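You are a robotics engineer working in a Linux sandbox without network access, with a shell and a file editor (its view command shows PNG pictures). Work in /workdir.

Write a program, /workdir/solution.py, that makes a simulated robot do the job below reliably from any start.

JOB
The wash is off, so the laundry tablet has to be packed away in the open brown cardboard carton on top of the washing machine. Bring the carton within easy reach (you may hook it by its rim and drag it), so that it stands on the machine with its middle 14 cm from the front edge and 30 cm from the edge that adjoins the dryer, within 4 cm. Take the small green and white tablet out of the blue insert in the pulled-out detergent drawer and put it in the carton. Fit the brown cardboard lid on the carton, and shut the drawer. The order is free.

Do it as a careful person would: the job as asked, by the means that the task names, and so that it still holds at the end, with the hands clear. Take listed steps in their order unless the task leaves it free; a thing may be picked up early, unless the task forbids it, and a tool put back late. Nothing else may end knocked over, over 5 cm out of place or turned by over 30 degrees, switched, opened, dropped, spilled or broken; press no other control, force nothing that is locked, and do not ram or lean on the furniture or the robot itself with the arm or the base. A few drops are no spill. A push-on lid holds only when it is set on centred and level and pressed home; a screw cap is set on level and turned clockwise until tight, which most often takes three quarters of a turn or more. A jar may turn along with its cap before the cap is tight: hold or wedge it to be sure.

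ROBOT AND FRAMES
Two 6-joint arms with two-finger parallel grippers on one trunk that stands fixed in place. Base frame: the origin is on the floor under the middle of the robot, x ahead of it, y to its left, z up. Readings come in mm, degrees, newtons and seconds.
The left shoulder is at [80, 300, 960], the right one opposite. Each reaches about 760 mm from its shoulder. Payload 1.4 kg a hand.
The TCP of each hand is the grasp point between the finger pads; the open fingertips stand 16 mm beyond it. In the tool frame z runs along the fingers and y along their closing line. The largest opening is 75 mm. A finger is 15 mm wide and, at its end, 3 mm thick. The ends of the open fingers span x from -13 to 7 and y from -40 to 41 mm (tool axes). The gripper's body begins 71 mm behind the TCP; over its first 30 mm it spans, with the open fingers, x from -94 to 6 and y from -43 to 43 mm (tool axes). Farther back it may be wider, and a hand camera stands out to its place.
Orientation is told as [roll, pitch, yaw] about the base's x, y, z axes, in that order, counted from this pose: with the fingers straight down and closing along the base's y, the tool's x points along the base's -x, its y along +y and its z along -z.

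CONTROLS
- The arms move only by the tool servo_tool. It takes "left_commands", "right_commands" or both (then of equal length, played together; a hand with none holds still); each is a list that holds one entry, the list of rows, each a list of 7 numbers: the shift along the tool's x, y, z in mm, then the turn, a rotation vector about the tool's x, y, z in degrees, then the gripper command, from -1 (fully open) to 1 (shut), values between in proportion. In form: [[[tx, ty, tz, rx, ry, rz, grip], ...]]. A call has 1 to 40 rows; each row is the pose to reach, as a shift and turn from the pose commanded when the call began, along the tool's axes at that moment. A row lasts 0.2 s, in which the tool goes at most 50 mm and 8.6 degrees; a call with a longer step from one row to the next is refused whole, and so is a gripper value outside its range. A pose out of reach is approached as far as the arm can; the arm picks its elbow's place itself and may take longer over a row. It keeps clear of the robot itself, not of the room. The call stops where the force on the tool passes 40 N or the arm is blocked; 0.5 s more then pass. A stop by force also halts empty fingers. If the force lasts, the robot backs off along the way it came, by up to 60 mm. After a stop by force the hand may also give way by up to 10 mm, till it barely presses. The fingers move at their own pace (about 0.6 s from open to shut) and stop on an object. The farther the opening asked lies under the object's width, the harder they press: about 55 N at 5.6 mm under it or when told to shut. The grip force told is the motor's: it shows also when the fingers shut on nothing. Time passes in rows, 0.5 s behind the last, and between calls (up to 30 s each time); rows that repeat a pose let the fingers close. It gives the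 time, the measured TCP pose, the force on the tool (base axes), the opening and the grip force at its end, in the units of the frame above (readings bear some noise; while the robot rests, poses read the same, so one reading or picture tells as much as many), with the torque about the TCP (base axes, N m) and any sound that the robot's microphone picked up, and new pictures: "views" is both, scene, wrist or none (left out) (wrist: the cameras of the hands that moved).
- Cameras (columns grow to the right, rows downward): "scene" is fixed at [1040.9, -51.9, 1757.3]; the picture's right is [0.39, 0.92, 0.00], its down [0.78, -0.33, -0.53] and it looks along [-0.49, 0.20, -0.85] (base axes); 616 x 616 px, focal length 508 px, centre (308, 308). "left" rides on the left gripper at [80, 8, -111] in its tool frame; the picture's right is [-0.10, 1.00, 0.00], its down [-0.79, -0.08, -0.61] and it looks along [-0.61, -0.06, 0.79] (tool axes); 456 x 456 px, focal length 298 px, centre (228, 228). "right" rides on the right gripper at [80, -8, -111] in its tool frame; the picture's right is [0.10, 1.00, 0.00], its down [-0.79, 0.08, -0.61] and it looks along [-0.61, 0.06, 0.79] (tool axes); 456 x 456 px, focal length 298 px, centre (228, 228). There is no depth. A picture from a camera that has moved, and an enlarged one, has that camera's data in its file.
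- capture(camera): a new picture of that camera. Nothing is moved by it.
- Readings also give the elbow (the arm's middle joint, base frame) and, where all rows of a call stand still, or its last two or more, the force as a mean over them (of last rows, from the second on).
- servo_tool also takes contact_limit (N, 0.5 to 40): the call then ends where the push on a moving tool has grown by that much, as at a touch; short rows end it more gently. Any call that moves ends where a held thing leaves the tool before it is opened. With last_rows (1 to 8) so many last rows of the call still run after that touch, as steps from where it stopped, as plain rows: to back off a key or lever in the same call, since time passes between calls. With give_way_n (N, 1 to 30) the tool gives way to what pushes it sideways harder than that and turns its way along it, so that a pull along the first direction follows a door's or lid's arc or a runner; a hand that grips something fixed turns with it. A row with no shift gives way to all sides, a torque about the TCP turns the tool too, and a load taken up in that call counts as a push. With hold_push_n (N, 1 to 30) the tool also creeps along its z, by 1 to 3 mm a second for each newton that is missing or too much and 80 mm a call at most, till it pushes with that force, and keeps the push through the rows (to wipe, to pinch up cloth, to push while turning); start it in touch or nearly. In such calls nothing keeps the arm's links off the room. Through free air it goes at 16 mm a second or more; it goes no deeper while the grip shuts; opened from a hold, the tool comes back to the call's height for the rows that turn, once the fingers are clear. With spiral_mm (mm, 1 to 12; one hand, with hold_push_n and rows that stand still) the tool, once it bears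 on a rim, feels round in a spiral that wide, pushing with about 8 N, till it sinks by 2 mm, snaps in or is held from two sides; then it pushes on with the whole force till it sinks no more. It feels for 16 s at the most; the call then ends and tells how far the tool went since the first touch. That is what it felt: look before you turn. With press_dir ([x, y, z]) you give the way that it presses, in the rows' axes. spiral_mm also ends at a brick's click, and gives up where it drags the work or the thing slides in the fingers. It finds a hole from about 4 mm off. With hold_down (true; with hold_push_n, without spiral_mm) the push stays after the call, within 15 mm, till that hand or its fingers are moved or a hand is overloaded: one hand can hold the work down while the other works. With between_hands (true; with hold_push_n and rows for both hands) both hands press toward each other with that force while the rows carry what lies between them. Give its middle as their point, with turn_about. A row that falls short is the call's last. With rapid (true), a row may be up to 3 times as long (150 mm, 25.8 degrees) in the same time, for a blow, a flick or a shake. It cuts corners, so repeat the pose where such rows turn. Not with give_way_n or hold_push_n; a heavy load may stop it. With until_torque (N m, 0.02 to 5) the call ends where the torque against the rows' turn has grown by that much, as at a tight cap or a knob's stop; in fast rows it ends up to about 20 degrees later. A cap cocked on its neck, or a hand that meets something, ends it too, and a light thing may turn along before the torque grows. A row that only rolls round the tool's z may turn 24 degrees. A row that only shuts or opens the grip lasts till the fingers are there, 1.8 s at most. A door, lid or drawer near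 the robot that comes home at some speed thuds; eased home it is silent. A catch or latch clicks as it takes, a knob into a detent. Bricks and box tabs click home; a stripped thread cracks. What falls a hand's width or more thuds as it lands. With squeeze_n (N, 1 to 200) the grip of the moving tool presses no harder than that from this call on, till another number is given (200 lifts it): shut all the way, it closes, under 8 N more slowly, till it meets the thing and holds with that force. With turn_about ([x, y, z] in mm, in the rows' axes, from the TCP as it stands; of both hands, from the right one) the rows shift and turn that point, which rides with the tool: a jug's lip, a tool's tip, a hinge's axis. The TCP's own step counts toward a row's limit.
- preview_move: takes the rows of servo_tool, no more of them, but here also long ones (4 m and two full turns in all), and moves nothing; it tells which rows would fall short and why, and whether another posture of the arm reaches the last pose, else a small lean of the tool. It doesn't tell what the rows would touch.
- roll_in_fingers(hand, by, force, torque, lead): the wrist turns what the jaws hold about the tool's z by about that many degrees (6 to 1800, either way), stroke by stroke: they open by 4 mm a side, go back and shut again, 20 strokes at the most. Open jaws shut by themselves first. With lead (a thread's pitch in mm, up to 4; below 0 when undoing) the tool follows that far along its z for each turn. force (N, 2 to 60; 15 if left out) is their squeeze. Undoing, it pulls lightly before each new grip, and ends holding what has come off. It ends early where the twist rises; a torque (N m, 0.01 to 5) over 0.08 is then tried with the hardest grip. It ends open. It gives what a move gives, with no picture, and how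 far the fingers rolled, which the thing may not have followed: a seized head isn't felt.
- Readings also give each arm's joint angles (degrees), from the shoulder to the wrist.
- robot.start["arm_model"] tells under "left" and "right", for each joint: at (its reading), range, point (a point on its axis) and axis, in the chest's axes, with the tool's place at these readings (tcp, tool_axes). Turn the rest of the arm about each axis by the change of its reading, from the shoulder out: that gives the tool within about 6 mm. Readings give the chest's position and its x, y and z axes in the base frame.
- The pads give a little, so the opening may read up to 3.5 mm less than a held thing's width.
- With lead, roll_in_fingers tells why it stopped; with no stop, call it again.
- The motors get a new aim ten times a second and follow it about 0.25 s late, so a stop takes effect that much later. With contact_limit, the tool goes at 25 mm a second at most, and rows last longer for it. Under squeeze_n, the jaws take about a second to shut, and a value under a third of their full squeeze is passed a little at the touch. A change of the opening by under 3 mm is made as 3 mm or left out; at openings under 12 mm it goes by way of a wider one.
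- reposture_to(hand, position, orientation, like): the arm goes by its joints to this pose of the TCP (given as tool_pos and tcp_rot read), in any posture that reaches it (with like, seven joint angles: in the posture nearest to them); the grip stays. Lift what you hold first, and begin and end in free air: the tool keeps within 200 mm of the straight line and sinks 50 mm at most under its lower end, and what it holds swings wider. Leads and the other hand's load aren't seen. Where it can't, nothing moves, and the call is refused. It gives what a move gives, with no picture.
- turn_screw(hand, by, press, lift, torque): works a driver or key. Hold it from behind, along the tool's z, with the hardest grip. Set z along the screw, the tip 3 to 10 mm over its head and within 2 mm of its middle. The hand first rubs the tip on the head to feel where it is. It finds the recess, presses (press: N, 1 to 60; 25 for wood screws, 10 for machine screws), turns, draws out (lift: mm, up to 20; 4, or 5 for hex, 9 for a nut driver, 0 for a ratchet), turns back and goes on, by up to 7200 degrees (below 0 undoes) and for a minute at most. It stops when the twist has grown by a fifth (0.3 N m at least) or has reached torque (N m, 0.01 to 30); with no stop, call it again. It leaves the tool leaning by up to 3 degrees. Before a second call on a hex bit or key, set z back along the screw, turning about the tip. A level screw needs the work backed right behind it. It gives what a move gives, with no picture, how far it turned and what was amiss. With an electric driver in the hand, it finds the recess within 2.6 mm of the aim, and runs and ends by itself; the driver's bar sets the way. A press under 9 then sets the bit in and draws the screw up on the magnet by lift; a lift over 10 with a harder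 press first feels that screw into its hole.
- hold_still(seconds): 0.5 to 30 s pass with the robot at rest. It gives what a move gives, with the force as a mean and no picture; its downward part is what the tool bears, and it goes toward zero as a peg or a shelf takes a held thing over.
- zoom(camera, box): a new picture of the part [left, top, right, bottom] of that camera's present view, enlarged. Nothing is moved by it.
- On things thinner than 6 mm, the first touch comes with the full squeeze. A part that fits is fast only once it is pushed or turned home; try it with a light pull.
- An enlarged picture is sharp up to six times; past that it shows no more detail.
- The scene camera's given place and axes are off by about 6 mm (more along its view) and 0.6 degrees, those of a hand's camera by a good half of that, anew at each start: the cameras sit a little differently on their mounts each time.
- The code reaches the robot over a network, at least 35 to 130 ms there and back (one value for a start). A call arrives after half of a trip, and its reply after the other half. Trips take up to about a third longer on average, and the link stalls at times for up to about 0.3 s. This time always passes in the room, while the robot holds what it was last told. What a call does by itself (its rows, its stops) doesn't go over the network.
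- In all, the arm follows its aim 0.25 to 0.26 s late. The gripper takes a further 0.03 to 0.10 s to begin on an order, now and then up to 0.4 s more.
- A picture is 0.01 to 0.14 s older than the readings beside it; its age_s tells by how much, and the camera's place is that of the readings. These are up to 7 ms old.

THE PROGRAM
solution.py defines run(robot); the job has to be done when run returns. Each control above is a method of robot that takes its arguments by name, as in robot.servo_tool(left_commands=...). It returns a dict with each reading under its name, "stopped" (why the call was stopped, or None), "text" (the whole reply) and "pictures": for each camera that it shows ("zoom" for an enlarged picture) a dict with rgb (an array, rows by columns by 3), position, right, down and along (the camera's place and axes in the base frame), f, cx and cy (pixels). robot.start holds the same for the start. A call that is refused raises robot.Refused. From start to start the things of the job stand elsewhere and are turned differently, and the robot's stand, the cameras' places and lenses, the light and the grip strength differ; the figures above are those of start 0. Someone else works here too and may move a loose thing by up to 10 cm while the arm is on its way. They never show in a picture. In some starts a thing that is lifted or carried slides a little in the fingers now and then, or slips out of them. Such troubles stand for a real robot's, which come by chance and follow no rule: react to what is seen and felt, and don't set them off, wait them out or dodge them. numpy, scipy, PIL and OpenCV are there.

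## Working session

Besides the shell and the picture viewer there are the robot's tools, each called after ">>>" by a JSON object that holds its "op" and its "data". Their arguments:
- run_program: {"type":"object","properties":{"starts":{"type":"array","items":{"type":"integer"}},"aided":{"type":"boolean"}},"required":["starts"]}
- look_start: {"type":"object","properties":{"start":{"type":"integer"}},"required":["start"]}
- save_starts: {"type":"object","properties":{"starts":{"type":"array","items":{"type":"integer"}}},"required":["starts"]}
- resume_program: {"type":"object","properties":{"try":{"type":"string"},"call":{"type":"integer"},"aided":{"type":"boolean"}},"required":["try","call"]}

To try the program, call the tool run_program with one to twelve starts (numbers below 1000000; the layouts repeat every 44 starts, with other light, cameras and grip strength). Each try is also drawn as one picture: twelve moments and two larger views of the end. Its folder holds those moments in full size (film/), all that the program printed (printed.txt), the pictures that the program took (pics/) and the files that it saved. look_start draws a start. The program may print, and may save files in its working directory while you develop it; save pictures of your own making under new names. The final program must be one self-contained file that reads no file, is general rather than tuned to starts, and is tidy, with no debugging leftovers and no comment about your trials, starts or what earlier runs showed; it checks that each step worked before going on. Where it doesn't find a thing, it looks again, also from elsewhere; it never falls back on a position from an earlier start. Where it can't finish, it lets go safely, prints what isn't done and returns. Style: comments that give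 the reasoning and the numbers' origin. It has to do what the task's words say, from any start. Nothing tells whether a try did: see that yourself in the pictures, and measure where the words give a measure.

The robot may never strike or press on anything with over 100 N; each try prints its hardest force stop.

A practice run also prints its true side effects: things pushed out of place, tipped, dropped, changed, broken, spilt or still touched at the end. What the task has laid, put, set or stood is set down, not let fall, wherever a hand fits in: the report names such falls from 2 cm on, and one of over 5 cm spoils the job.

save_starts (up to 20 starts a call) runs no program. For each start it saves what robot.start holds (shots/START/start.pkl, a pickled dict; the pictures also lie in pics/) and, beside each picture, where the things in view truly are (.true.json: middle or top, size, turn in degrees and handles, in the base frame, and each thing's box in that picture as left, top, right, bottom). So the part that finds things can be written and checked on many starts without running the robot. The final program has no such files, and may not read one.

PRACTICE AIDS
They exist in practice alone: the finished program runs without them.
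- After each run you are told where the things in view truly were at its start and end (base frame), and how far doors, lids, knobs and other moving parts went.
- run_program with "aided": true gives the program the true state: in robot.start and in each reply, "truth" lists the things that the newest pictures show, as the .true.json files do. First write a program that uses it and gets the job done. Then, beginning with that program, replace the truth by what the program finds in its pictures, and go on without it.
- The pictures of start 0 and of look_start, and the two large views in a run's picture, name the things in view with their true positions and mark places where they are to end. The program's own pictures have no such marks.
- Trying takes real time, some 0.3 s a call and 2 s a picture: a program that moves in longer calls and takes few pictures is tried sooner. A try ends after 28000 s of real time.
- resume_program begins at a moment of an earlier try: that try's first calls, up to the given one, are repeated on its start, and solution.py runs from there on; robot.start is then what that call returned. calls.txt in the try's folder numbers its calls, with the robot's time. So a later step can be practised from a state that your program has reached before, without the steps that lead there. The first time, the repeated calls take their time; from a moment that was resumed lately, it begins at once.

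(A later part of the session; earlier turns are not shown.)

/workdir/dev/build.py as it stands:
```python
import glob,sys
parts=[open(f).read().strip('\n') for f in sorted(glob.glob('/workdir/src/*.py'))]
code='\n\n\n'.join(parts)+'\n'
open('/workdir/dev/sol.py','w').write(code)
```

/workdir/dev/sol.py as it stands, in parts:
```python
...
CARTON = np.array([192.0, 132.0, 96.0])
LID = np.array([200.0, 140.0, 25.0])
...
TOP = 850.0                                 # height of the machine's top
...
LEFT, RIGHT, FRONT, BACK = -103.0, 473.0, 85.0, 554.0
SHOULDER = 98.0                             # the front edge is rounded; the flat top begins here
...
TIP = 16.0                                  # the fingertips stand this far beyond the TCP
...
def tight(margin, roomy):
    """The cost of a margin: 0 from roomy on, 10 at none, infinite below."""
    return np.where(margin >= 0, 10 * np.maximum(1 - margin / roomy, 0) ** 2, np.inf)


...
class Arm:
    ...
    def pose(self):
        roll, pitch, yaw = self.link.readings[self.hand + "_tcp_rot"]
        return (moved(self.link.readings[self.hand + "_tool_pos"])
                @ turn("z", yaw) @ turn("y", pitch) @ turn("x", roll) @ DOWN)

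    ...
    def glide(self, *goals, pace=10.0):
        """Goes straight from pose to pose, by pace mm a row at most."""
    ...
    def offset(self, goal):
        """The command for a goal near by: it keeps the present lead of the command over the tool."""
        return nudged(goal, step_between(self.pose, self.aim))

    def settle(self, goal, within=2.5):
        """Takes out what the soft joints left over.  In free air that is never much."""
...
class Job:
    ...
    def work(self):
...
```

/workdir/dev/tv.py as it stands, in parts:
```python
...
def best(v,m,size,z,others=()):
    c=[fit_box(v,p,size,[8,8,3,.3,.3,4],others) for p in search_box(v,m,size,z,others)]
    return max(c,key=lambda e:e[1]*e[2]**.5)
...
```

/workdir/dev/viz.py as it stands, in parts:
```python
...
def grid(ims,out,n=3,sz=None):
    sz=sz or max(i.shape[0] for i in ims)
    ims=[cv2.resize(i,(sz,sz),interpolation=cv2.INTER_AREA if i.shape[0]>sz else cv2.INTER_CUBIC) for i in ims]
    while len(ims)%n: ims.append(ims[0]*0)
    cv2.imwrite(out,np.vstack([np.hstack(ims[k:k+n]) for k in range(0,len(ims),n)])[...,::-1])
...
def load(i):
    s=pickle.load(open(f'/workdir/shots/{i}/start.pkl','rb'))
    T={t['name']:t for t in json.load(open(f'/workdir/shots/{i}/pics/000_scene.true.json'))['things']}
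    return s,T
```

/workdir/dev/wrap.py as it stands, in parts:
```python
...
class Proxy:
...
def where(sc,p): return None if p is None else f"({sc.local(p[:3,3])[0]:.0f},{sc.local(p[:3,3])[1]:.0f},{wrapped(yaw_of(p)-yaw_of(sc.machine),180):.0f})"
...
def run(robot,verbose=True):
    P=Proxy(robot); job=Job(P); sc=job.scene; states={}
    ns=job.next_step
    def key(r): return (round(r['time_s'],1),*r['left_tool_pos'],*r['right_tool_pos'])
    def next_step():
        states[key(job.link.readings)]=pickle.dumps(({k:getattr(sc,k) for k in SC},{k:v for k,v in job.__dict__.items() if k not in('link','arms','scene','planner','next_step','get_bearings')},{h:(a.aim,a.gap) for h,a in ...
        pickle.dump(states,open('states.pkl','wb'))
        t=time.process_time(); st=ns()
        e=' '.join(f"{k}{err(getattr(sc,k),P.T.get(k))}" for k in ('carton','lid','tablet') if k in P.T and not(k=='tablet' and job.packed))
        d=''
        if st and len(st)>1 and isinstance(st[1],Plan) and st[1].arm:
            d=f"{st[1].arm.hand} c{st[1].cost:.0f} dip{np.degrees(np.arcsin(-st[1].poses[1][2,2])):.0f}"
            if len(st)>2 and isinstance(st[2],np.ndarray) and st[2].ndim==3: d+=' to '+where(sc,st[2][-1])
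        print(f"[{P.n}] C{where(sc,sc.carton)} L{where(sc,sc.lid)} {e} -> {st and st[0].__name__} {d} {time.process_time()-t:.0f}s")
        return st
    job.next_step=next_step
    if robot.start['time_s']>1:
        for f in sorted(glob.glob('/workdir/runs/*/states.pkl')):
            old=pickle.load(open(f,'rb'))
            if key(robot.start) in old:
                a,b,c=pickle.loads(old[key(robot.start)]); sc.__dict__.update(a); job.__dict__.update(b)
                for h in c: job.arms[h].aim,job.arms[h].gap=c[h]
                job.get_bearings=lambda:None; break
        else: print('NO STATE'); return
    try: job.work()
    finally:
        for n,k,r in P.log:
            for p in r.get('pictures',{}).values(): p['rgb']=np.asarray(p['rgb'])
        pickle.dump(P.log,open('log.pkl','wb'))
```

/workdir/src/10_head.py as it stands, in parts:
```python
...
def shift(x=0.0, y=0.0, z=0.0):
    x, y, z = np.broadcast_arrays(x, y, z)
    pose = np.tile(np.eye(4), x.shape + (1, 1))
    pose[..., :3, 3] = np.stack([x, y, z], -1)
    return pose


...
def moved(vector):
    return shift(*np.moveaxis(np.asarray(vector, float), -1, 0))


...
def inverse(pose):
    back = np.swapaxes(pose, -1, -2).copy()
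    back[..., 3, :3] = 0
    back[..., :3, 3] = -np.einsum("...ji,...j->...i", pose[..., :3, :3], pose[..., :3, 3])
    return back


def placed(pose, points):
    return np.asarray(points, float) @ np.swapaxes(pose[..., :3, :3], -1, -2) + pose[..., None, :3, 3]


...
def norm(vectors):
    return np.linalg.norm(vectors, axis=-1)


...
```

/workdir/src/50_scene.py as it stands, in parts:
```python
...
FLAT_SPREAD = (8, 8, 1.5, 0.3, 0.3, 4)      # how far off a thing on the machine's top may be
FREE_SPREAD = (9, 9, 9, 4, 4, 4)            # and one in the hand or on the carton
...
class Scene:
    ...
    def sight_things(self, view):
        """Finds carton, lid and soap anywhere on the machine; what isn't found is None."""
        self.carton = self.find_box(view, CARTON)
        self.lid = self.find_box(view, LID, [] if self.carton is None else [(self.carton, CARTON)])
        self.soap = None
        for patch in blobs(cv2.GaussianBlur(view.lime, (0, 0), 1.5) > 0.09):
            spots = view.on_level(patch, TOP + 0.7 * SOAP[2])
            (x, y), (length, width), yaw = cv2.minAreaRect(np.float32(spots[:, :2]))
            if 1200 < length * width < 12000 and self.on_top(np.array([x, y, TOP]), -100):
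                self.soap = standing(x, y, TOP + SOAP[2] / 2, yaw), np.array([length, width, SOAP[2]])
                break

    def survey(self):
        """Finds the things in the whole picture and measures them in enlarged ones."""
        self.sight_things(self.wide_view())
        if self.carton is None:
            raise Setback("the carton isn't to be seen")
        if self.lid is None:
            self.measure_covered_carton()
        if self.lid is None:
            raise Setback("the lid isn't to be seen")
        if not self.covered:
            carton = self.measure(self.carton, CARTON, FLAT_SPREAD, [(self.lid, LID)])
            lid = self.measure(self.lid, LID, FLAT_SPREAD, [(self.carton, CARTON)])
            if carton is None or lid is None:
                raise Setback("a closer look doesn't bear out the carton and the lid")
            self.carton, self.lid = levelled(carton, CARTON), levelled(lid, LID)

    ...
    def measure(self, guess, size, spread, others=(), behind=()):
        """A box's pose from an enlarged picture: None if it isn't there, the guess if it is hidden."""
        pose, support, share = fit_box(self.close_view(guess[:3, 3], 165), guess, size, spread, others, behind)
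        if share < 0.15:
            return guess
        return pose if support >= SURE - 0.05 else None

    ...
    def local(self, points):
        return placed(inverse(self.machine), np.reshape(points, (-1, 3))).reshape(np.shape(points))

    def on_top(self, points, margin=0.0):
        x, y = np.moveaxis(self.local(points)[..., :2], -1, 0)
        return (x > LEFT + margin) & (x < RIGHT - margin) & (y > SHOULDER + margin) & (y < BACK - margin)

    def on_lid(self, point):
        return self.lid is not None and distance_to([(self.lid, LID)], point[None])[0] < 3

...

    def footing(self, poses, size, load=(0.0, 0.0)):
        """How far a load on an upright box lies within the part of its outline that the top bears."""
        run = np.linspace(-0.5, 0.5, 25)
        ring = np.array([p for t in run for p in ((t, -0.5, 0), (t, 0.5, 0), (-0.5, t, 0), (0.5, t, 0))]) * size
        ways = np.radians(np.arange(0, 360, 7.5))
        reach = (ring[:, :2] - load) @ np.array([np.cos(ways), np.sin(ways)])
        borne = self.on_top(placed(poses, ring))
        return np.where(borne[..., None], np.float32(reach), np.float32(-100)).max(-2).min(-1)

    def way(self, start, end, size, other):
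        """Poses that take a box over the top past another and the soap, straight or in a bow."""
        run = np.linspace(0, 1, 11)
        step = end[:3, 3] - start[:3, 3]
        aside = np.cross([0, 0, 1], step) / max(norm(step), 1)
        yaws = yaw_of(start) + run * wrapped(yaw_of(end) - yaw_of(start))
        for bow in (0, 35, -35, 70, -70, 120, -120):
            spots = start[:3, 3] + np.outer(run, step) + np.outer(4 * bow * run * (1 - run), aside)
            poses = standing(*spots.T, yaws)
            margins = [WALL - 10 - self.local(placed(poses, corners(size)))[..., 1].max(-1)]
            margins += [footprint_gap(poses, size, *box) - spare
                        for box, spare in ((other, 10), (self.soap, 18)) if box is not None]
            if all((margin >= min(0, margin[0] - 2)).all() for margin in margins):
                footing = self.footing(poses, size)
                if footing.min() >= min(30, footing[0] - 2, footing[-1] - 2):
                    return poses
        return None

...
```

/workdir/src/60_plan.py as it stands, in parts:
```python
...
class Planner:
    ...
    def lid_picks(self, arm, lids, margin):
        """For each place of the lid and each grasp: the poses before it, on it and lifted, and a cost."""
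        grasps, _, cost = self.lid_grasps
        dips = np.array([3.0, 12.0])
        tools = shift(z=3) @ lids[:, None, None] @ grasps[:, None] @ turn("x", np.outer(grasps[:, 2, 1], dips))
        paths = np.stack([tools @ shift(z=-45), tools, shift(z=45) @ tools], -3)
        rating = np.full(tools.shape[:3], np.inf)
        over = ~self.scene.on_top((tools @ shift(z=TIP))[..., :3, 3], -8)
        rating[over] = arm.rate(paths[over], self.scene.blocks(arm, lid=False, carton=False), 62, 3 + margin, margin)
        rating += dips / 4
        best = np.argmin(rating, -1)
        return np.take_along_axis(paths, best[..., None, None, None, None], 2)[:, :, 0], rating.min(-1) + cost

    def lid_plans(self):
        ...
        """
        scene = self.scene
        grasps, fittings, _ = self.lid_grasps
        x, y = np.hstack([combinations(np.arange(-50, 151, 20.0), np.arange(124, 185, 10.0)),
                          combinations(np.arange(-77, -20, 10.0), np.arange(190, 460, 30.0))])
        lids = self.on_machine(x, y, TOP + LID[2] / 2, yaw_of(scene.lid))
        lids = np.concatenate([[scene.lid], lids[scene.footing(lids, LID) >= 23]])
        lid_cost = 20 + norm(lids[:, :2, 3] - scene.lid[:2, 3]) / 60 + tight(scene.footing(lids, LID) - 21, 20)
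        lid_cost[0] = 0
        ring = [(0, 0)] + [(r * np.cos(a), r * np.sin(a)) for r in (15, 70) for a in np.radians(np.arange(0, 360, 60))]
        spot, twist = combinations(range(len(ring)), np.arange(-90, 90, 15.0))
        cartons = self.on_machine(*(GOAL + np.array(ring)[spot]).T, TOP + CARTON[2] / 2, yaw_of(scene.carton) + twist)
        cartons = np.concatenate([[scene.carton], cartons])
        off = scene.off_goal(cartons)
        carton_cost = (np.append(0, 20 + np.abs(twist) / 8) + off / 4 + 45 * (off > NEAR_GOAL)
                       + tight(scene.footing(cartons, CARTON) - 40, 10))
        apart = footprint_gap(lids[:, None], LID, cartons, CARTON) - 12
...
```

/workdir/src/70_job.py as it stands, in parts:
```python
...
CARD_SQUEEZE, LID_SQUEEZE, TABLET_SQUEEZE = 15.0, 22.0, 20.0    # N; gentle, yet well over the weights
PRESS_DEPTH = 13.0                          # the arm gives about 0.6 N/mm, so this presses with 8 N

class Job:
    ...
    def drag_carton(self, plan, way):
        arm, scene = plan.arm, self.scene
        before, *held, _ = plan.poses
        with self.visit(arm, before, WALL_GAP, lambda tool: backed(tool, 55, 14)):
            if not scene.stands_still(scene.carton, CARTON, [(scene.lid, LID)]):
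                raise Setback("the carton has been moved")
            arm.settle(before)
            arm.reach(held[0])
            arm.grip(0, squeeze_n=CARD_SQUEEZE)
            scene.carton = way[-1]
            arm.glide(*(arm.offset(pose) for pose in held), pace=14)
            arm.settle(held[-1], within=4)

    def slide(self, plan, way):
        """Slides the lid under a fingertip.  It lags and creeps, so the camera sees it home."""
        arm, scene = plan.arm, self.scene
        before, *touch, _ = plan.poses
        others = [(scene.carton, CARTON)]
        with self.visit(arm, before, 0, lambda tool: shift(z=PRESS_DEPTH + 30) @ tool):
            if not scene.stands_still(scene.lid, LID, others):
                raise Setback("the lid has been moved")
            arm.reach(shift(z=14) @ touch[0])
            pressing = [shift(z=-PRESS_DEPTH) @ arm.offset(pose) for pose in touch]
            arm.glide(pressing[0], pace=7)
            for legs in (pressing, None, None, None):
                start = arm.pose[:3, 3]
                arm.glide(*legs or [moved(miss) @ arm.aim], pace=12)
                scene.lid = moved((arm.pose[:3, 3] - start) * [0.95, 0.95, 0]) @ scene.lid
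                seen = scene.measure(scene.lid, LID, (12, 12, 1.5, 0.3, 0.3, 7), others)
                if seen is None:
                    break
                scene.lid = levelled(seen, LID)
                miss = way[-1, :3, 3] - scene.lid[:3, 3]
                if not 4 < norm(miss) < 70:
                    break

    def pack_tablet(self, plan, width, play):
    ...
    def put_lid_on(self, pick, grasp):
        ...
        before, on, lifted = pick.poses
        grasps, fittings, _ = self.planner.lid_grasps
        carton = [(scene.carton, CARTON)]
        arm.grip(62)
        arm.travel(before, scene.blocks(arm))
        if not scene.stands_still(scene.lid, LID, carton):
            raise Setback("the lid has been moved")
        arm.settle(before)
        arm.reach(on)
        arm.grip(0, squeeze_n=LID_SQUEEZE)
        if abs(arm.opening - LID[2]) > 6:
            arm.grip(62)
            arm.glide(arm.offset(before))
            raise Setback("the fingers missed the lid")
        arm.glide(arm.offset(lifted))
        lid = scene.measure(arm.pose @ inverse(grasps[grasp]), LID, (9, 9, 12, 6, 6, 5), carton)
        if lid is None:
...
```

View /workdir/runs/008_start0/film.png

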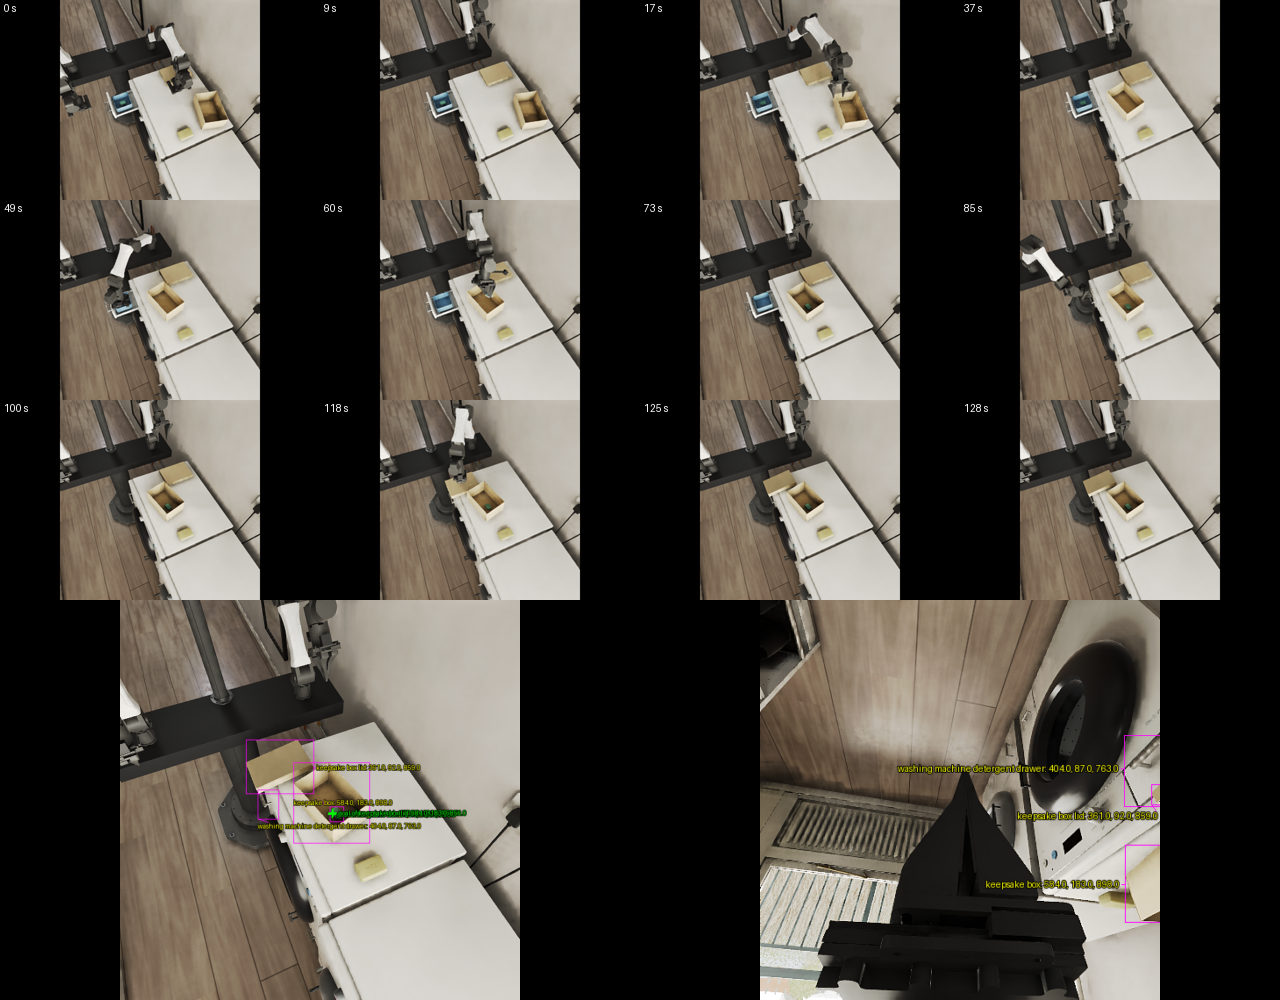

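```bash
cd /workdir/runs/008_start0 && cut -c1-260 trace.txt; ls pics | tail -20
```

```text
1 glide.play l x5 t1.6 [500.6, 297.9, 978.3] [-0.3, -12.3, -0.6] F[-0.5, -1.0, -3.3] gap 75.0 0.0  
2 glide.play r x4 t3.1 [405.3, -299.5, 958.0] [-0.3, -13.3, 0.6] F[-0.2, 0.8, -0.7] gap 75.0 0.1  
3 locate.wide_view 
4 stand_back.travel.play l x10 t7.7 [271.1, 301.1, 1087.6] [0.1, -35.0, -0.2] F[-0.2, -0.6, 1.4] gap 75.0 0.0  
5 stand_back.travel.play r x5 t9.3 [306.8, -300.2, 1015.8] [0.0, -15.5, 0.2] F[2.9, 0.1, 1.8] gap 75.0 0.0  
6 locate.wide_view 
7 survey.wide_view 
8 survey.measure.close_view 
9 survey.measure.close_view 
10 find_tablet.close_view 
11 visit.grip.play l x1 t13.2 [271.1, 300.9, 1087.6] [0.1, -35.0, -0.2] F[0.4, 0.0, 0.8] gap 50.0 0.0  
12 visit.travel.play l x14 t16.6 [667.8, 346.3, 979.8] [0.0, -51.0, -14.2] F[-5.7, -1.8, -2.1] gap 50.0 0.0  
13 stands_still.measure.close_view 
14 reach.glide.play l x8 t19.0 [710.0, 338.8, 939.2] [0.5, -51.6, -15.3] F[-13.2, -1.1, -1.8] gap 50.0 0.1  
15 reach.settle.glide.play l x1 t19.8 [710.7, 337.6, 936.1] [0.6, -51.3, -15.2] F[-4.5, -0.3, -0.3] gap 50.0 0.0  
16 reach.settle.glide.play l x1 t20.7 [711.2, 336.9, 932.5] [-0.2, -50.9, -14.4] F[-5.7, -0.8, 0.2] gap 50.0 0.1  
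17 grip.play l x1 t24.8 [710.0, 335.6, 926.0] [-1.0, -50.1, -13.2] F[-7.1, -0.1, 1.3] gap 2.8 17.5   carton ([745.0, 395.0, 900.0], -15.0, 2)
18 glide.play l x23 t30.0 [579.0, 114.0, 926.3] [0.1, -50.0, 14.7] F[-6.7, 3.4, -1.0] gap 2.8 17.4   carton ([581.0, 182.0, 901.0], 13.0, 2)
19 settle.glide.play l x1 t30.8 [582.4, 112.7, 931.9] [-0.2, -50.7, 15.4] F[-4.9, 2.8, -1.8] gap 2.8 17.4   carton ([584.0, 182.0, 907.0], 14.0, 2)
20 visit.grip.play l x1 t32.0 [583.6, 113.2, 934.2] [-0.1, -51.3, 15.7] F[-3.2, 1.9, -0.7] gap 50.4 0.0   carton ([584.0, 183.0, 898.0], 14.0, 0)
21 visit.glide.play l x5 t33.6 [548.0, 99.4, 980.7] [-0.2, -51.8, 15.7] F[4.8, -2.3, 1.2] gap 50.4 0.1  
22 travel.play l x13 t36.9 [272.0, 299.3, 1089.8] [0.4, -35.9, 0.0] F[0.7, -0.9, 2.0] gap 50.4 0.1  
23 survey.wide_view 
24 survey.measure.close_view 
25 survey.measure.close_view 
26 find_tablet.close_view 
27 grip.play l x1 t39.0 [271.7, 299.6, 1089.0] [0.2, -35.8, 0.3] F[0.9, -1.4, 2.1] gap 60.4 0.0  
28 travel.play l x19 t43.5 [398.9, -56.2, 830.6] [-0.3, -8.0, -12.2] F[-3.3, 3.9, 0.0] gap 60.4 0.1  
29 settle.glide.play l x1 t44.3 [399.8, -56.8, 828.7] [-0.1, -8.1, -12.1] F[-4.2, 5.1, 0.0] gap 60.4 0.1  
30 hand_view 
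31 reach.glide.play l x10 t47.0 [402.7, -61.5, 767.2] [-0.3, -8.3, -11.6] F[4.9, -4.9, 1.3] gap 60.3 0.1   tablet ([404.0, -59.0, 754.0], -90.0, 0)
32 reach.settle.glide.play l x1 t47.9 [401.5, -60.9, 764.9] [0.2, -8.3, -11.7] F[-4.9, 5.3, 0.9] gap 60.4 0.2  
33 reach.settle.glide.play l x1 t48.7 [401.6, -61.0, 764.7] [-0.3, -8.4, -11.5] F[5.4, -5.3, 3.0] gap 60.3 0.1  
34 reach.settle.glide.play l x1 t49.5 [401.6, -60.8, 764.4] [-0.3, -8.3, -11.7] F[1.7, -1.6, 4.2] gap 60.3 0.1  
35 grip.play l x1 t51.8 [401.1, -63.3, 763.9] [-0.8, -8.5, -11.8] F[-8.2, 7.8, 3.3] gap 40.0 16.2   tablet ([400.0, -62.0, 754.0], -102.0, 0)
36 glide.play l x7 t53.8 [387.1, -48.3, 804.7] [1.9, -5.2, -12.2] F[0.7, -0.7, -2.5] gap 39.9 15.9   tablet ([385.0, -47.0, 793.0], -103.0, 4)
37 travel.play l x27 t59.9 [602.7, 194.8, 993.6] [28.8, -25.8, -87.8] F[-2.5, 0.3, -0.2] gap 39.9 16.3   tablet ([606.0, 194.0, 990.0], -165.0, 33)
38 stands_still.measure.close_view 
39 settle.glide.play l x1 t60.8 [603.7, 194.9, 992.2] [28.8, -25.8, -87.7] F[-4.6, 0.3, -0.4] gap 39.9 16.7   tablet ([607.0, 193.0, 989.0], -165.0, 33)
40 reach.glide.play l x16 t64.7 [608.1, 194.6, 880.7] [29.5, -25.9, -88.2] F[0.8, 0.3, 1.8] gap 39.9 16.4   tablet ([611.0, 193.0, 878.0], -165.0, 34)
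41 reach.settle.glide.play l x1 t65.6 [606.2, 194.9, 877.0] [29.2, -25.8, -88.1] F[-3.4, 0.6, 1.5] gap 39.9 16.5   tablet ([609.0, 194.0, 874.0], -166.0, 33)
42 grip.play l x1 t66.8 [607.7, 194.5, 878.3] [29.7, -25.8, -88.3] F[2.8, 0.2, 0.7] gap 53.9 0.0   tablet ([612.0, 192.0, 862.0], -168.0, 0)
43 glide.play l x11 t69.6 [601.6, 195.1, 976.1] [27.3, -25.4, -87.4] F[-0.8, 0.0, -4.2] gap 53.9 0.1  
44 travel.play l x13 t72.8 [270.6, 299.5, 1089.7] [0.2, -35.8, -0.5] F[-0.2, -0.6, 3.0] gap 53.9 0.0  
45 survey.wide_view 
46 survey.measure.close_view 
47 survey.measure.close_view 
48 visit.grip.play r x1 t75.0 [306.1, -299.9, 1015.5] [0.0, -15.3, 0.1] F[1.2, 0.8, 0.8] gap 0.0 37.3  
49 visit.travel.play r x15 t78.7 [404.7, -183.3, 811.3] [-0.6, -59.5, 90.6] F[-3.6, 2.1, 2.3] gap 0.0 37.5  
50 settle.glide.play r x1 t79.5 [402.6, -183.5, 807.5] [0.6, -59.7, 89.6] F[-2.1, 1.6, 0.3] gap 0.0 37.2  
51 glide.play r x23 t84.7 [400.9, 5.1, 803.6] [3.4, -59.1, 86.1] F[-3.2, -5.2, 1.7] gap 0.0 37.2   drawer ([404.0, 82.0, 763.0], None, None)
52 glide.play r x3 t85.9 [400.5, 6.8, 803.2] [4.8, -58.8, 84.2] F[-5.5, -9.3, 3.4] gap 0.0 37.2   drawer ([404.0, 83.0, 763.0], None, None)
53 glide.play r x3 t87.2 [400.9, 8.0, 802.6] [6.8, -58.0, 81.7] F[-6.5, -12.0, 4.6] gap 0.0 37.4   drawer ([404.0, 84.0, 763.0], None, None)
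54 glide.play r x3 t88.4 [402.4, 9.0, 799.4] [7.8, -57.0, 79.9] F[-6.1, -13.8, 6.2] gap 0.0 36.5  
55 glide.play r x3 t89.6 [403.5, 12.2, 797.0] [8.5, -55.9, 78.3] F[-6.9, -16.7, 7.5] gap 0.0 37.6  ['heard: thud'] drawer ([404.0, 87.0, 763.0], None, None)
56 glide.play r x3 t90.8 [404.7, 12.8, 794.4] [9.5, -54.7, 76.5] F[-7.7, -19.6, 7.9] gap 0.0 37.4  
57 glide.play r x3 t92.0 [405.6, 13.6, 792.1] [9.8, -53.5, 75.2] F[-7.7, -20.5, 8.9] gap 0.0 37.1  
58 glide.play r x3 t93.2 [407.6, 14.2, 788.1] [10.0, -52.1, 74.0] F[-7.7, -22.5, 9.2] gap 0.0 37.1  
59 glide.play r x7 t95.2 [409.6, 10.1, 786.9] [9.9, -51.5, 73.5] F[3.3, 1.0, -0.1] gap 0.0 37.2  
60 visit.glide.play r x4 t96.7 [409.6, -26.2, 791.6] [9.9, -53.3, 74.5] F[-0.3, 0.1, 1.1] gap 0.0 36.7  
61 travel.play r x13 t99.9 [302.0, -299.5, 1011.8] [0.2, -14.4, 0.3] F[0.7, 0.9, -1.1] gap 0.0 37.8  
62 survey.wide_view 
63 survey.measure.close_view 
64 survey.measure.close_view 
65 visit.grip.play l x1 t105.3 [268.8, 300.1, 1088.3] [0.3, -35.3, -0.3] F[1.4, 0.4, 2.5] gap 0.0 0.0  
66 visit.travel.play l x8 t107.5 [379.6, 355.8, 923.3] [0.2, -11.9, -12.6] F[-5.9, -1.5, -1.0] gap 0.0 0.1  
67 stands_still.measure.close_view 
68 reach.glide.play l x3 t108.9 [386.3, 360.3, 906.6] [0.5, -12.3, -12.8] F[1.0, -0.3, 1.7] gap 0.0 0.0  
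69 reach.settle.glide.play l x1 t109.7 [382.4, 357.8, 902.7] [-0.3, -12.0, -12.9] F[2.4, -0.3, 1.3] gap 0.0 0.1  
70 glide.play l x4 t111.1 [384.0, 359.1, 890.1] [0.0, -12.7, -12.9] F[2.2, 0.0, 9.6] gap 0.0 0.0  
71 glide.play l x31 t118.0 [380.3, 105.9, 890.9] [1.2, -14.7, -13.2] F[-4.6, 7.2, 4.8] gap 0.0 0.0   lid ([386.0, 103.0, 862.0], -89.0, 0)
72 measure.close_view 
73 glide.play l x2 t119.2 [375.8, 96.4, 890.7] [1.3, -15.7, -13.0] F[3.5, 1.6, 7.1] gap 0.0 0.1   lid ([382.0, 94.0, 862.0], -89.0, 0)
74 measure.close_view 
75 glide.play l x1 t120.3 [370.9, 94.3, 891.0] [0.7, -17.1, -12.8] F[5.3, -0.8, 7.3] gap 0.0 0.0   lid ([378.0, 91.0, 862.0], -89.0, 0)
76 measure.close_view 
77 glide.play l x1 t121.3 [369.7, 94.6, 890.9] [0.0, -18.3, -12.7] F[5.5, -3.1, 7.9] gap 0.0 0.0   lid ([377.0, 91.0, 862.0], -89.0, 0)
78 measure.close_view 
79 visit.glide.play l x3 t122.7 [343.3, 104.1, 910.9] [0.6, -11.1, -13.2] F[-3.3, 2.5, -3.6] gap 0.0 0.1   lid ([361.0, 92.0, 859.0], -89.0, 13)
80 travel.play l x10 t125.3 [272.8, 301.3, 1088.1] [0.0, -35.5, 0.3] F[0.9, -1.0, 1.7] gap 0.0 0.0  
81 survey.wide_view 
82 survey.measure.close_view 
83 survey.measure.close_view 
84 survey.wide_view 
85 survey.measure.close_view 
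86 survey.measure.close_view 
87 survey.wide_view 
88 survey.measure.close_view 
89 survey.measure.close_view 
096_zoom.json
096_zoom.png
100_scene.json
100_scene.png
101_zoom.json
101_zoom.png
102_zoom.json
102_zoom.png
103_scene.json
103_scene.png
104_zoom.json
104_zoom.png
105_zoom.json
105_zoom.png
106_scene.json
106_scene.png
107_zoom.json
107_zoom.png
108_zoom.json
108_zoom.png
```

```bash
cd /workdir && python3 - <<'EOF'
def sub(f,a,b):
    s=open(f).read(); assert a in s,(f,a); open(f,'w').write(s.replace(a,b))
f='src/50_scene.py'
s=open(f).read()
a=s.index('    def footing('); b=s.index('    def way(')
s=s[:a]+'''    def footing(self, poses, size, load=(0.0, 0.0)):
        """How far an upright box may be out of place before a load on it tips it off the top.

        The load must lie within the part of the outline that the top bears.  That part shrinks at
        a stroke when a side slips over an edge, so it is tried on smaller tops too.
        """
        run = np.linspace(-0.5, 0.5, 25)
        ring = np.array([p for t in run for p in ((t, -0.5, 0), (t, 0.5, 0), (-0.5, t, 0), (0.5, t, 0))]) * size
        ways = np.radians(np.arange(0, 360, 7.5))
        reach = np.float32((ring[:, :2] - load) @ np.array([np.cos(ways), np.sin(ways)]))
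        inset = self.inset(placed(poses, ring))[..., None]
        return np.min([less + np.maximum(np.where(inset > less, reach, -100).max(-2).min(-1), 0)
                       for less in (0, 8, 16, 24)], 0)

'''+s[b:]
a=s.index('    def on_top('); b=s.index('    def on_lid(')
s=s[:a]+'''    def inset(self, points):
        """How far points lie within the machine's flat top, seen from above."""
        x, y = np.moveaxis(self.local(points)[..., :2], -1, 0)
        return np.min([x - LEFT, RIGHT - x, y - SHOULDER, BACK - y], 0)

    def on_top(self, point):
        return self.inset(point) > 0

'''+s[b:]
s=s.replace('self.on_top(np.array([x, y, TOP]), -100)','self.inset(np.array([x, y, TOP])) > -100')
s=s.replace('''            lid = self.measure(self.lid, LID, FLAT_SPREAD, [(self.carton, CARTON)])
''','''            lid = self.measure(self.lid, LID, FLAT_SPREAD, [(self.carton, CARTON)])
            if lid is None:                 # it may have tipped over an edge
                lid = self.measure(self.lid, LID, FREE_SPREAD, [(self.carton, CARTON)])
''')
open(f,'w').write(s)
f='src/60_plan.py'
sub(f,'over = ~self.scene.on_top((tools @ shift(z=TIP))[..., :3, 3], -8)','over = self.scene.inset((tools @ shift(z=TIP))[..., :3, 3]) < -8')
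sub(f,'lid_cost[0] = 0','lid_cost[0] = tight(scene.footing(scene.lid, LID) - 4, 1)')
f='src/70_job.py'
s=open(f).read()
a=s.index('            scene.carton = way[-1]'); b=s.index('    def slide(')
s=s[:a]+'''            held = way @ inverse(way[0]) @ arm.pose
            scene.carton = way[-1]
            arm.glide(*(arm.offset(pose) for pose in held), pace=14)
            arm.settle(held[-1], within=4)

'''+s[b:]
s=s.replace('''        before, *held, _ = plan.poses
''','''        before, on = plan.poses[:2]
''').replace('arm.reach(held[0])','arm.reach(on)')
s=s.replace('''            arm.glide(pressing[0], pace=7)
''','''            arm.glide(pressing[0], pace=7)
            lead = arm.aim[:3, 3] - arm.pose[:3, 3]
''').replace('''                if not 4 < norm(miss) < 70:
                    break
''','''                if not 5 < norm(miss) < 70:
                    break
            # The arm is still bent by the friction and would fling the lid on as the finger lifts.
            arm.glide(moved((arm.pose[:3, 3] + lead - arm.aim[:3, 3]) * [1, 1, 0]) @ arm.aim, pace=12)
''').replace('PRESS_DEPTH = 13.0 ','PRESS_DEPTH = 12.0 ')
open(f,'w').write(s)
EOF
python3 dev/build.py
```

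```text
(no output)
```

>>> {"op": "resume_program", "data": {"try": "008_start0", "call": 61, "aided": true}}

```text
start 0: the program ran to its end; ended at 100 s after 0 calls; force stops 0; side effects: none; picture: runs/009_start0/film.png
truly, at the start (base frame, mm): keepsake box middle [744.0, 394.0, 898.0], turned -14.0 degrees; washing machine top top [590.0, 260.0, 850.0], turned -90.0 degrees; laundry tablet middle [404.0, -58.0, 754.0], turned -90.0 degrees; keepsake box lid middle [388.0, 355.0, 862.0], turned -89.0 degrees; washing machine detergent drawer middle [404.0, -83.0, 763.0], slid to 170.0 (shut 0.0, open 170.0); detergent insert middle [404.0, -58.0, 766.0], turned 0.0 degrees; washing machine programme dial middle [582.0, 19.0, 779.0], turned to 0.0 degrees (shut 0.0, open 300.0); laundry soap bar middle [810.0, 206.0, 864.0], turned -90.0 degrees; washing machine start key middle [777.0, 27.0, 775.0], slid to -0.0 (shut 0.0, open 2.0); washing machine power key middle [832.0, 27.0, 775.0], slid to -0.0 (shut 0.0, open 2.0)
truly, at the end (base frame, mm): keepsake box middle [584.0, 183.0, 898.0], turned 14.0 degrees; washing machine top top [590.0, 260.0, 850.0], turned -90.0 degrees; laundry tablet middle [612.0, 192.0, 862.0], turned -168.0 degrees; keepsake box lid middle [388.0, 355.0, 862.0], turned -89.0 degrees; washing machine detergent drawer middle [404.0, 87.0, 763.0], slid to 0.0 (shut 0.0, open 170.0)
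truly, parts that move: washing machine detergent drawer slides from 0 (shut) to 170 (open) mm: 170 at the start, -0 to 170 on the way, 0 at the end; washing machine programme dial turns from 0 (shut) to 300 (open) degrees: 0 at the start, 0 to 0 on the way, 0 at the end; washing machine start key slides from 0 (shut) to 2 (open) mm: -0 at the start, -0 to -0 on the way, -0 at the end; washing machine power key slides from 0 (shut) to 2 (open) mm: -0 at the start, -0 to -0 on the way, -0 at the end; washing machine door turns from 0 (shut) to 125 (open) degrees: 0 at the start, 0 to 0 on the way, 0 at the end
NO STATE
```

```bash
cd /workdir && python3 - <<'EOF'
s=open('dev/wrap.py').read()
a=s.index("        for f in sorted(glob"); b=s.index("    try: job.work()")
s=s[:a]+'''        best=(1e9,None)
        for f in sorted(glob.glob('/workdir/runs/*/states.pkl')):
            for k,v in pickle.load(open(f,'rb')).items():
                d=np.abs(np.subtract(k,key(robot.start))).sum()
                if d<=best[0]: best=(d,v,f)
        print('state',round(best[0],1),best[2],key(robot.start))
        a,b,c=pickle.loads(best[1]); sc.__dict__.update(a); job.__dict__.update(b)
        for h in c: job.arms[h].aim,job.arms[h].gap=c[h]
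        job.get_bearings=lambda:None
'''+s[b:]
open('dev/wrap.py','w').write(s)
EOF
ls runs/008_start0 runs/009_start0; head -c 600 runs/008_start0/calls.txt; sed -n 58,64p runs/008_start0/calls.txt | cut -c1-200
```

```text
runs/008_start0:
calls.txt
film
film.png
log.pkl
pics
printed.txt
solution.py
states.pkl
trace.txt

runs/009_start0:
calls.txt
film
film.png
printed.txt
solution.py
trace.txt
1 1.6 s servo_tool
2 3.1 s servo_tool
3 3.2 s capture
4 7.7 s servo_tool
5 9.3 s servo_tool
6 9.5 s capture
7 11.0 s capture
8 11.6 s zoom
9 11.8 s zoom
10 11.9 s zoom
11 13.2 s servo_tool
12 16.6 s servo_tool
13 16.7 s zoom
14 19.0 s servo_tool
15 19.8 s servo_tool
16 20.7 s servo_tool
17 24.8 s servo_tool
18 30.0 s servo_tool
19 30.8 s servo_tool
20 32.0 s servo_tool
21 33.6 s servo_tool
22 36.9 s servo_tool
23 37.0 s capture
24 37.6 s zoom
25 37.7 s zoom
26 37.9 s zoom
27 39.0 s servo_tool
28 43.5 s servo_tool
29 44.3 s servo_tool
30 44.4 s capture
31 47.0 s servo_tool
32 47.9 s servo_tool
58 93.2 s servo_tool
59 95.2 s servo_tool
60 96.7 s servo_tool
61 99.9 s servo_tool
62 100.0 s capture
63 100.7 s zoom
64 100.8 s zoom
```

>>> {"op": "resume_program", "data": {"try": "008_start0", "call": 61, "aided": true}}

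```text
start 0: the program ran to its end; ended at 167 s after 54 calls; force stops 0; side effects: none; picture: runs/010_start0/film.png
truly, at the start (base frame, mm): keepsake box middle [744.0, 394.0, 898.0], turned -14.0 degrees; washing machine top top [590.0, 260.0, 850.0], turned -90.0 degrees; laundry tablet middle [404.0, -58.0, 754.0], turned -90.0 degrees; keepsake box lid middle [388.0, 355.0, 862.0], turned -89.0 degrees; washing machine detergent drawer middle [404.0, -83.0, 763.0], slid to 170.0 (shut 0.0, open 170.0); detergent insert middle [404.0, -58.0, 766.0], turned 0.0 degrees; washing machine programme dial middle [582.0, 19.0, 779.0], turned to 0.0 degrees (shut 0.0, open 300.0); laundry soap bar middle [810.0, 206.0, 864.0], turned -90.0 degrees; washing machine start key middle [777.0, 27.0, 775.0], slid to -0.0 (shut 0.0, open 2.0); washing machine power key middle [832.0, 27.0, 775.0], slid to -0.0 (shut 0.0, open 2.0)
truly, at the end (base frame, mm): keepsake box middle [574.0, 183.0, 898.0], turned 20.0 degrees; washing machine top top [590.0, 260.0, 850.0], turned -90.0 degrees; keepsake box lid middle [578.0, 185.0, 947.0], turned -159.0 degrees; washing machine detergent drawer middle [404.0, 87.0, 763.0], slid to 0.0 (shut 0.0, open 170.0)
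truly, parts that move: washing machine detergent drawer slides from 0 (shut) to 170 (open) mm: 170 at the start, 0 to 170 on the way, 0 at the end; washing machine programme dial turns from 0 (shut) to 300 (open) degrees: 0 at the start, 0 to 0 on the way, 0 at the end; washing machine start key slides from 0 (shut) to 2 (open) mm: -0 at the start, -0 to -0 on the way, -0 at the end; washing machine power key slides from 0 (shut) to 2 (open) mm: -0 at the start, -0 to -0 on the way, -0 at the end
state 0.7 /workdir/runs/008_start0/states.pkl (99.9, 270.7, 299.7, 1089.6, 301.8, -299.6, 1011.7)
[3] C(179,242,14) L(-18,415,-88) carton[-1.9, 1.4, 0.0, 0.2] lid[-2.5, 2.5, 0.5, 0.5] -> slide left c4 dip78 to (-77,430,-88) 1s
[22] C(178,242,14) L(-78,435,85) carton[-2.2, 1.7, 0.0, 0.3] lid[-2.6, 1.9, 0.5, -0.0] -> put_lid_on right c9 dip12 1s
held [-1.   0.8  3.4  1.1  2.4 -3.6]
held change [-7.1 -8.2  6.   0.2 -1.3 -0.5]
setback: the carton isn't to be seen
setback: the carton isn't to be seen
setback: the carton isn't to be seen
```

```bash
cd /workdir/runs/010_start0 && cut -c1-260 trace.txt | sed -n 1,52p; cat > /workdir/dev/pics.py <<'EOF'
import sys,pickle,glob
sys.path.insert(0,'/workdir/dev')
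import viz
d=glob.glob(f'/workdir/runs/{int(sys.argv[1]):03d}_*')[0]
log=pickle.load(open(d+'/log.pkl','rb'))
ims=[list(log[int(k)-1][2]['pictures'].values())[0]['rgb'] for k in sys.argv[2:]]
viz.grid(ims,'/tmp/p.png',n=min(len(ims),3 if len(ims)!=4 else 2),sz=616 if len(ims)<5 else 480)
EOF
```

```text
1 survey.wide_view 
2 survey.measure.close_view 
3 survey.measure.close_view 
4 visit.grip.play l x1 t105.3 [268.6, 300.2, 1088.2] [0.3, -35.3, -0.3] F[2.1, -0.2, 2.2] gap 0.0 0.0  
5 visit.travel.play l x8 t107.5 [381.8, 355.3, 924.4] [0.2, -12.5, 11.9] F[-4.7, -1.7, -0.6] gap 0.0 0.1  
6 stands_still.measure.close_view 
7 reach.glide.play l x3 t108.9 [383.4, 358.5, 905.7] [-0.1, -12.0, 12.5] F[-2.9, -0.4, 1.1] gap 0.0 0.0  
8 glide.play l x4 t110.3 [383.7, 357.2, 889.9] [-0.1, -12.7, 12.5] F[1.9, 0.5, 10.0] gap 0.0 0.1  
9 glide.play l x11 t113.1 [352.9, 372.4, 889.9] [-1.5, -18.5, 13.1] F[5.4, -0.6, 6.2] gap 0.0 0.0   lid ([360.0, 367.0, 862.0], -96.0, 0)
10 measure.close_view 
11 glide.play l x3 t114.5 [323.8, 381.3, 889.9] [-0.9, -19.3, 13.0] F[5.3, -0.7, 7.6] gap 0.0 0.0   lid ([332.0, 376.0, 862.0], -96.0, 0)
12 measure.close_view 
13 glide.play l x1 t115.5 [320.6, 379.3, 889.9] [-0.5, -19.6, 12.7] F[5.9, 2.2, 7.3] gap 0.0 0.1   lid ([329.0, 377.0, 862.0], -95.0, 0)
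14 measure.close_view 
15 glide.play l x1 t116.5 [319.3, 377.4, 889.8] [0.8, -19.4, 12.5] F[3.0, 3.4, 6.5] gap 0.0 0.1   lid ([328.0, 376.0, 862.0], -95.0, 0)
16 measure.close_view 
17 glide.play l x3 t117.9 [322.3, 379.5, 889.9] [0.5, -14.0, 12.8] F[-4.1, -2.5, 11.4] gap 0.0 0.0  
18 visit.glide.play l x3 t119.2 [315.6, 377.4, 911.2] [0.2, -10.8, 12.9] F[-1.2, -0.5, -2.6] gap 0.0 0.0  
19 travel.play l x7 t121.3 [270.8, 300.6, 1085.2] [-0.1, -34.8, 0.0] F[0.5, -0.8, -1.4] gap 0.0 0.1  
20 survey.wide_view 
21 survey.measure.close_view 
22 survey.measure.close_view 
23 grip.play r x1 t124.0 [302.4, -299.5, 1012.5] [0.1, -14.5, 0.3] F[-0.4, 0.2, -2.0] gap 62.3 0.2  
24 travel.play r x28 t130.3 [270.1, 243.6, 881.9] [-78.5, 0.5, -170.3] F[0.7, 0.3, 1.9] gap 62.3 0.1  
25 stands_still.measure.close_view 
26 settle.glide.play r x1 t131.3 [268.6, 243.0, 875.4] [-78.0, 0.1, -170.1] F[-0.9, -2.5, 3.9] gap 62.3 0.1  
27 reach.glide.play r x6 t133.1 [259.0, 285.4, 865.5] [-78.2, 0.4, -169.4] F[-1.2, -4.4, 3.1] gap 62.3 0.1  
28 grip.play r x1 t135.7 [259.0, 287.1, 869.2] [-79.0, 0.8, -169.6] F[-1.1, -2.0, 2.6] gap 26.8 17.8   lid ([328.0, 377.0, 871.0], -96.0, 8)
29 glide.play r x5 t137.3 [259.8, 286.5, 899.6] [-77.0, -0.8, -169.6] F[2.3, 5.0, -3.5] gap 24.3 19.2   lid ([328.0, 376.0, 886.0], -97.0, 13)
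30 measure.close_view 
31 travel.play r x29 t144.1 [486.2, 194.9, 1036.6] [-84.5, -16.9, 121.4] F[0.1, -0.9, 1.3] gap 24.2 18.1   lid ([587.0, 167.0, 1012.0], -164.0, 13)
32 settle.glide.play r x1 t144.9 [485.3, 193.8, 1032.0] [-84.9, -16.0, 121.8] F[0.4, 0.5, 2.3] gap 24.2 18.4   lid ([587.0, 166.0, 1010.0], -164.0, 12)
33 measure.close_view 
34 reach.glide.play r x3 t146.3 [491.0, 201.5, 1009.4] [-83.8, -16.2, 121.7] F[-3.5, -6.2, -0.2] gap 24.2 19.2   lid ([591.0, 175.0, 985.0], -164.0, 13)
35 reach.settle.glide.play r x1 t147.1 [491.5, 204.5, 1013.4] [-84.2, -16.6, 122.3] F[-2.2, -3.2, -0.8] gap 24.2 18.9   lid ([592.0, 180.0, 989.0], -163.0, 13)
36 reach.settle.glide.play r x1 t147.9 [492.5, 204.4, 1012.5] [-83.4, -16.8, 122.0] F[-3.0, -4.3, -2.2] gap 24.2 18.9   lid ([591.0, 180.0, 987.0], -163.0, 13)
37 reach.settle.glide.play r x1 t148.7 [492.5, 203.9, 1012.7] [-83.5, -16.8, 121.8] F[1.3, 1.4, 0.0] gap 24.2 18.5   lid ([591.0, 179.0, 987.0], -163.0, 13)
38 reach.glide.play r x3 t150.1 [493.5, 202.6, 1001.0] [-84.4, -17.2, 122.1] F[0.7, 1.7, 2.6] gap 24.2 19.1   lid ([592.0, 178.0, 977.0], -163.0, 13)
39 reach.settle.glide.play r x1 t150.9 [492.6, 201.6, 993.0] [-83.9, -16.9, 121.9] F[-0.3, 1.1, 1.6] gap 24.2 18.8   lid ([592.0, 177.0, 968.0], -163.0, 13)
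40 close_view 
41 reach.glide.play r x3 t152.2 [482.3, 207.4, 988.9] [-83.6, -16.5, 121.7] F[-1.4, -3.8, 0.3] gap 24.2 19.3   carton ([581.0, 183.0, 898.0], 15.0, 0) tablet ([609.0, 193.0, 862.0], -168.0, 0) lid ([584.0, 180.0, 964.0], -164.0, 13)
42 reach.settle.glide.play r x1 t153.1 [478.1, 209.9, 990.3] [-83.6, -16.4, 121.4] F[-3.1, -6.2, 0.2] gap 24.2 19.0   carton ([577.0, 185.0, 898.0], 14.0, 0) tablet ([605.0, 194.0, 862.0], -168.0, 0) lid ([580.0, 181.0, 965.0], -164.0, 13)
43 reach.settle.glide.play r x1 t153.9 [477.6, 211.0, 991.4] [-83.8, -16.7, 121.6] F[1.6, 1.8, -0.6] gap 24.2 19.4   carton ([576.0, 185.0, 898.0], 15.0, 0) tablet ([605.0, 195.0, 862.0], -168.0, 0) lid ([579.0, 182.0, 966.0], -164.0, 13)
44 close_view 
45 reach.glide.play r x6 t155.8 [468.5, 221.2, 974.4] [-79.5, -7.3, 121.2] F[-1.5, -3.9, -1.8] gap 24.2 19.4   carton ([569.0, 189.0, 898.0], 15.0, 0) tablet ([598.0, 198.0, 862.0], -168.0, 0) lid ([571.0, 191.0, 957.0], -165.0, 10)
46 reach.settle.glide.play r x1 t156.6 [469.0, 222.4, 973.9] [-79.4, -7.1, 121.0] F[0.4, -0.8, -0.7] gap 24.2 18.9   tablet ([597.0, 198.0, 862.0], -168.0, 0) lid ([571.0, 191.0, 957.0], -166.0, 10)
47 close_view 
48 grip.play r x1 t157.9 [468.2, 223.2, 974.0] [-79.3, -6.8, 121.2] F[-1.6, -3.6, 0.1] gap 36.2 0.2   lid ([571.0, 191.0, 952.0], -165.0, 9)
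49 close_view 
50 glide.play r x9 t160.5 [430.2, 205.7, 964.0] [-78.4, -5.6, 122.0] F[2.5, 4.9, -1.5] gap 36.2 0.1   carton ([566.0, 189.0, 898.0], 16.0, 0) tablet ([595.0, 199.0, 862.0], -167.0, 0) lid ([568.0, 190.0, 947.0], -163.0, 7)
51 travel.play r x23 t165.8 [304.4, -300.2, 1017.1] [-0.3, -16.0, 0.2] F[0.0, -0.2, 2.1] gap 36.2 0.0   carton ([574.0, 183.0, 898.0], 20.0, 0) tablet ([601.0, 195.0, 862.0], -164.0, 0) lid ([578.0, 185.0, 947.0], -159.0, 7)
52 survey.wide_view 
```

```bash
cd /workdir && python3 dev/pics.py 10 30 33 40 44 47 52
```

```text
(no output)
```

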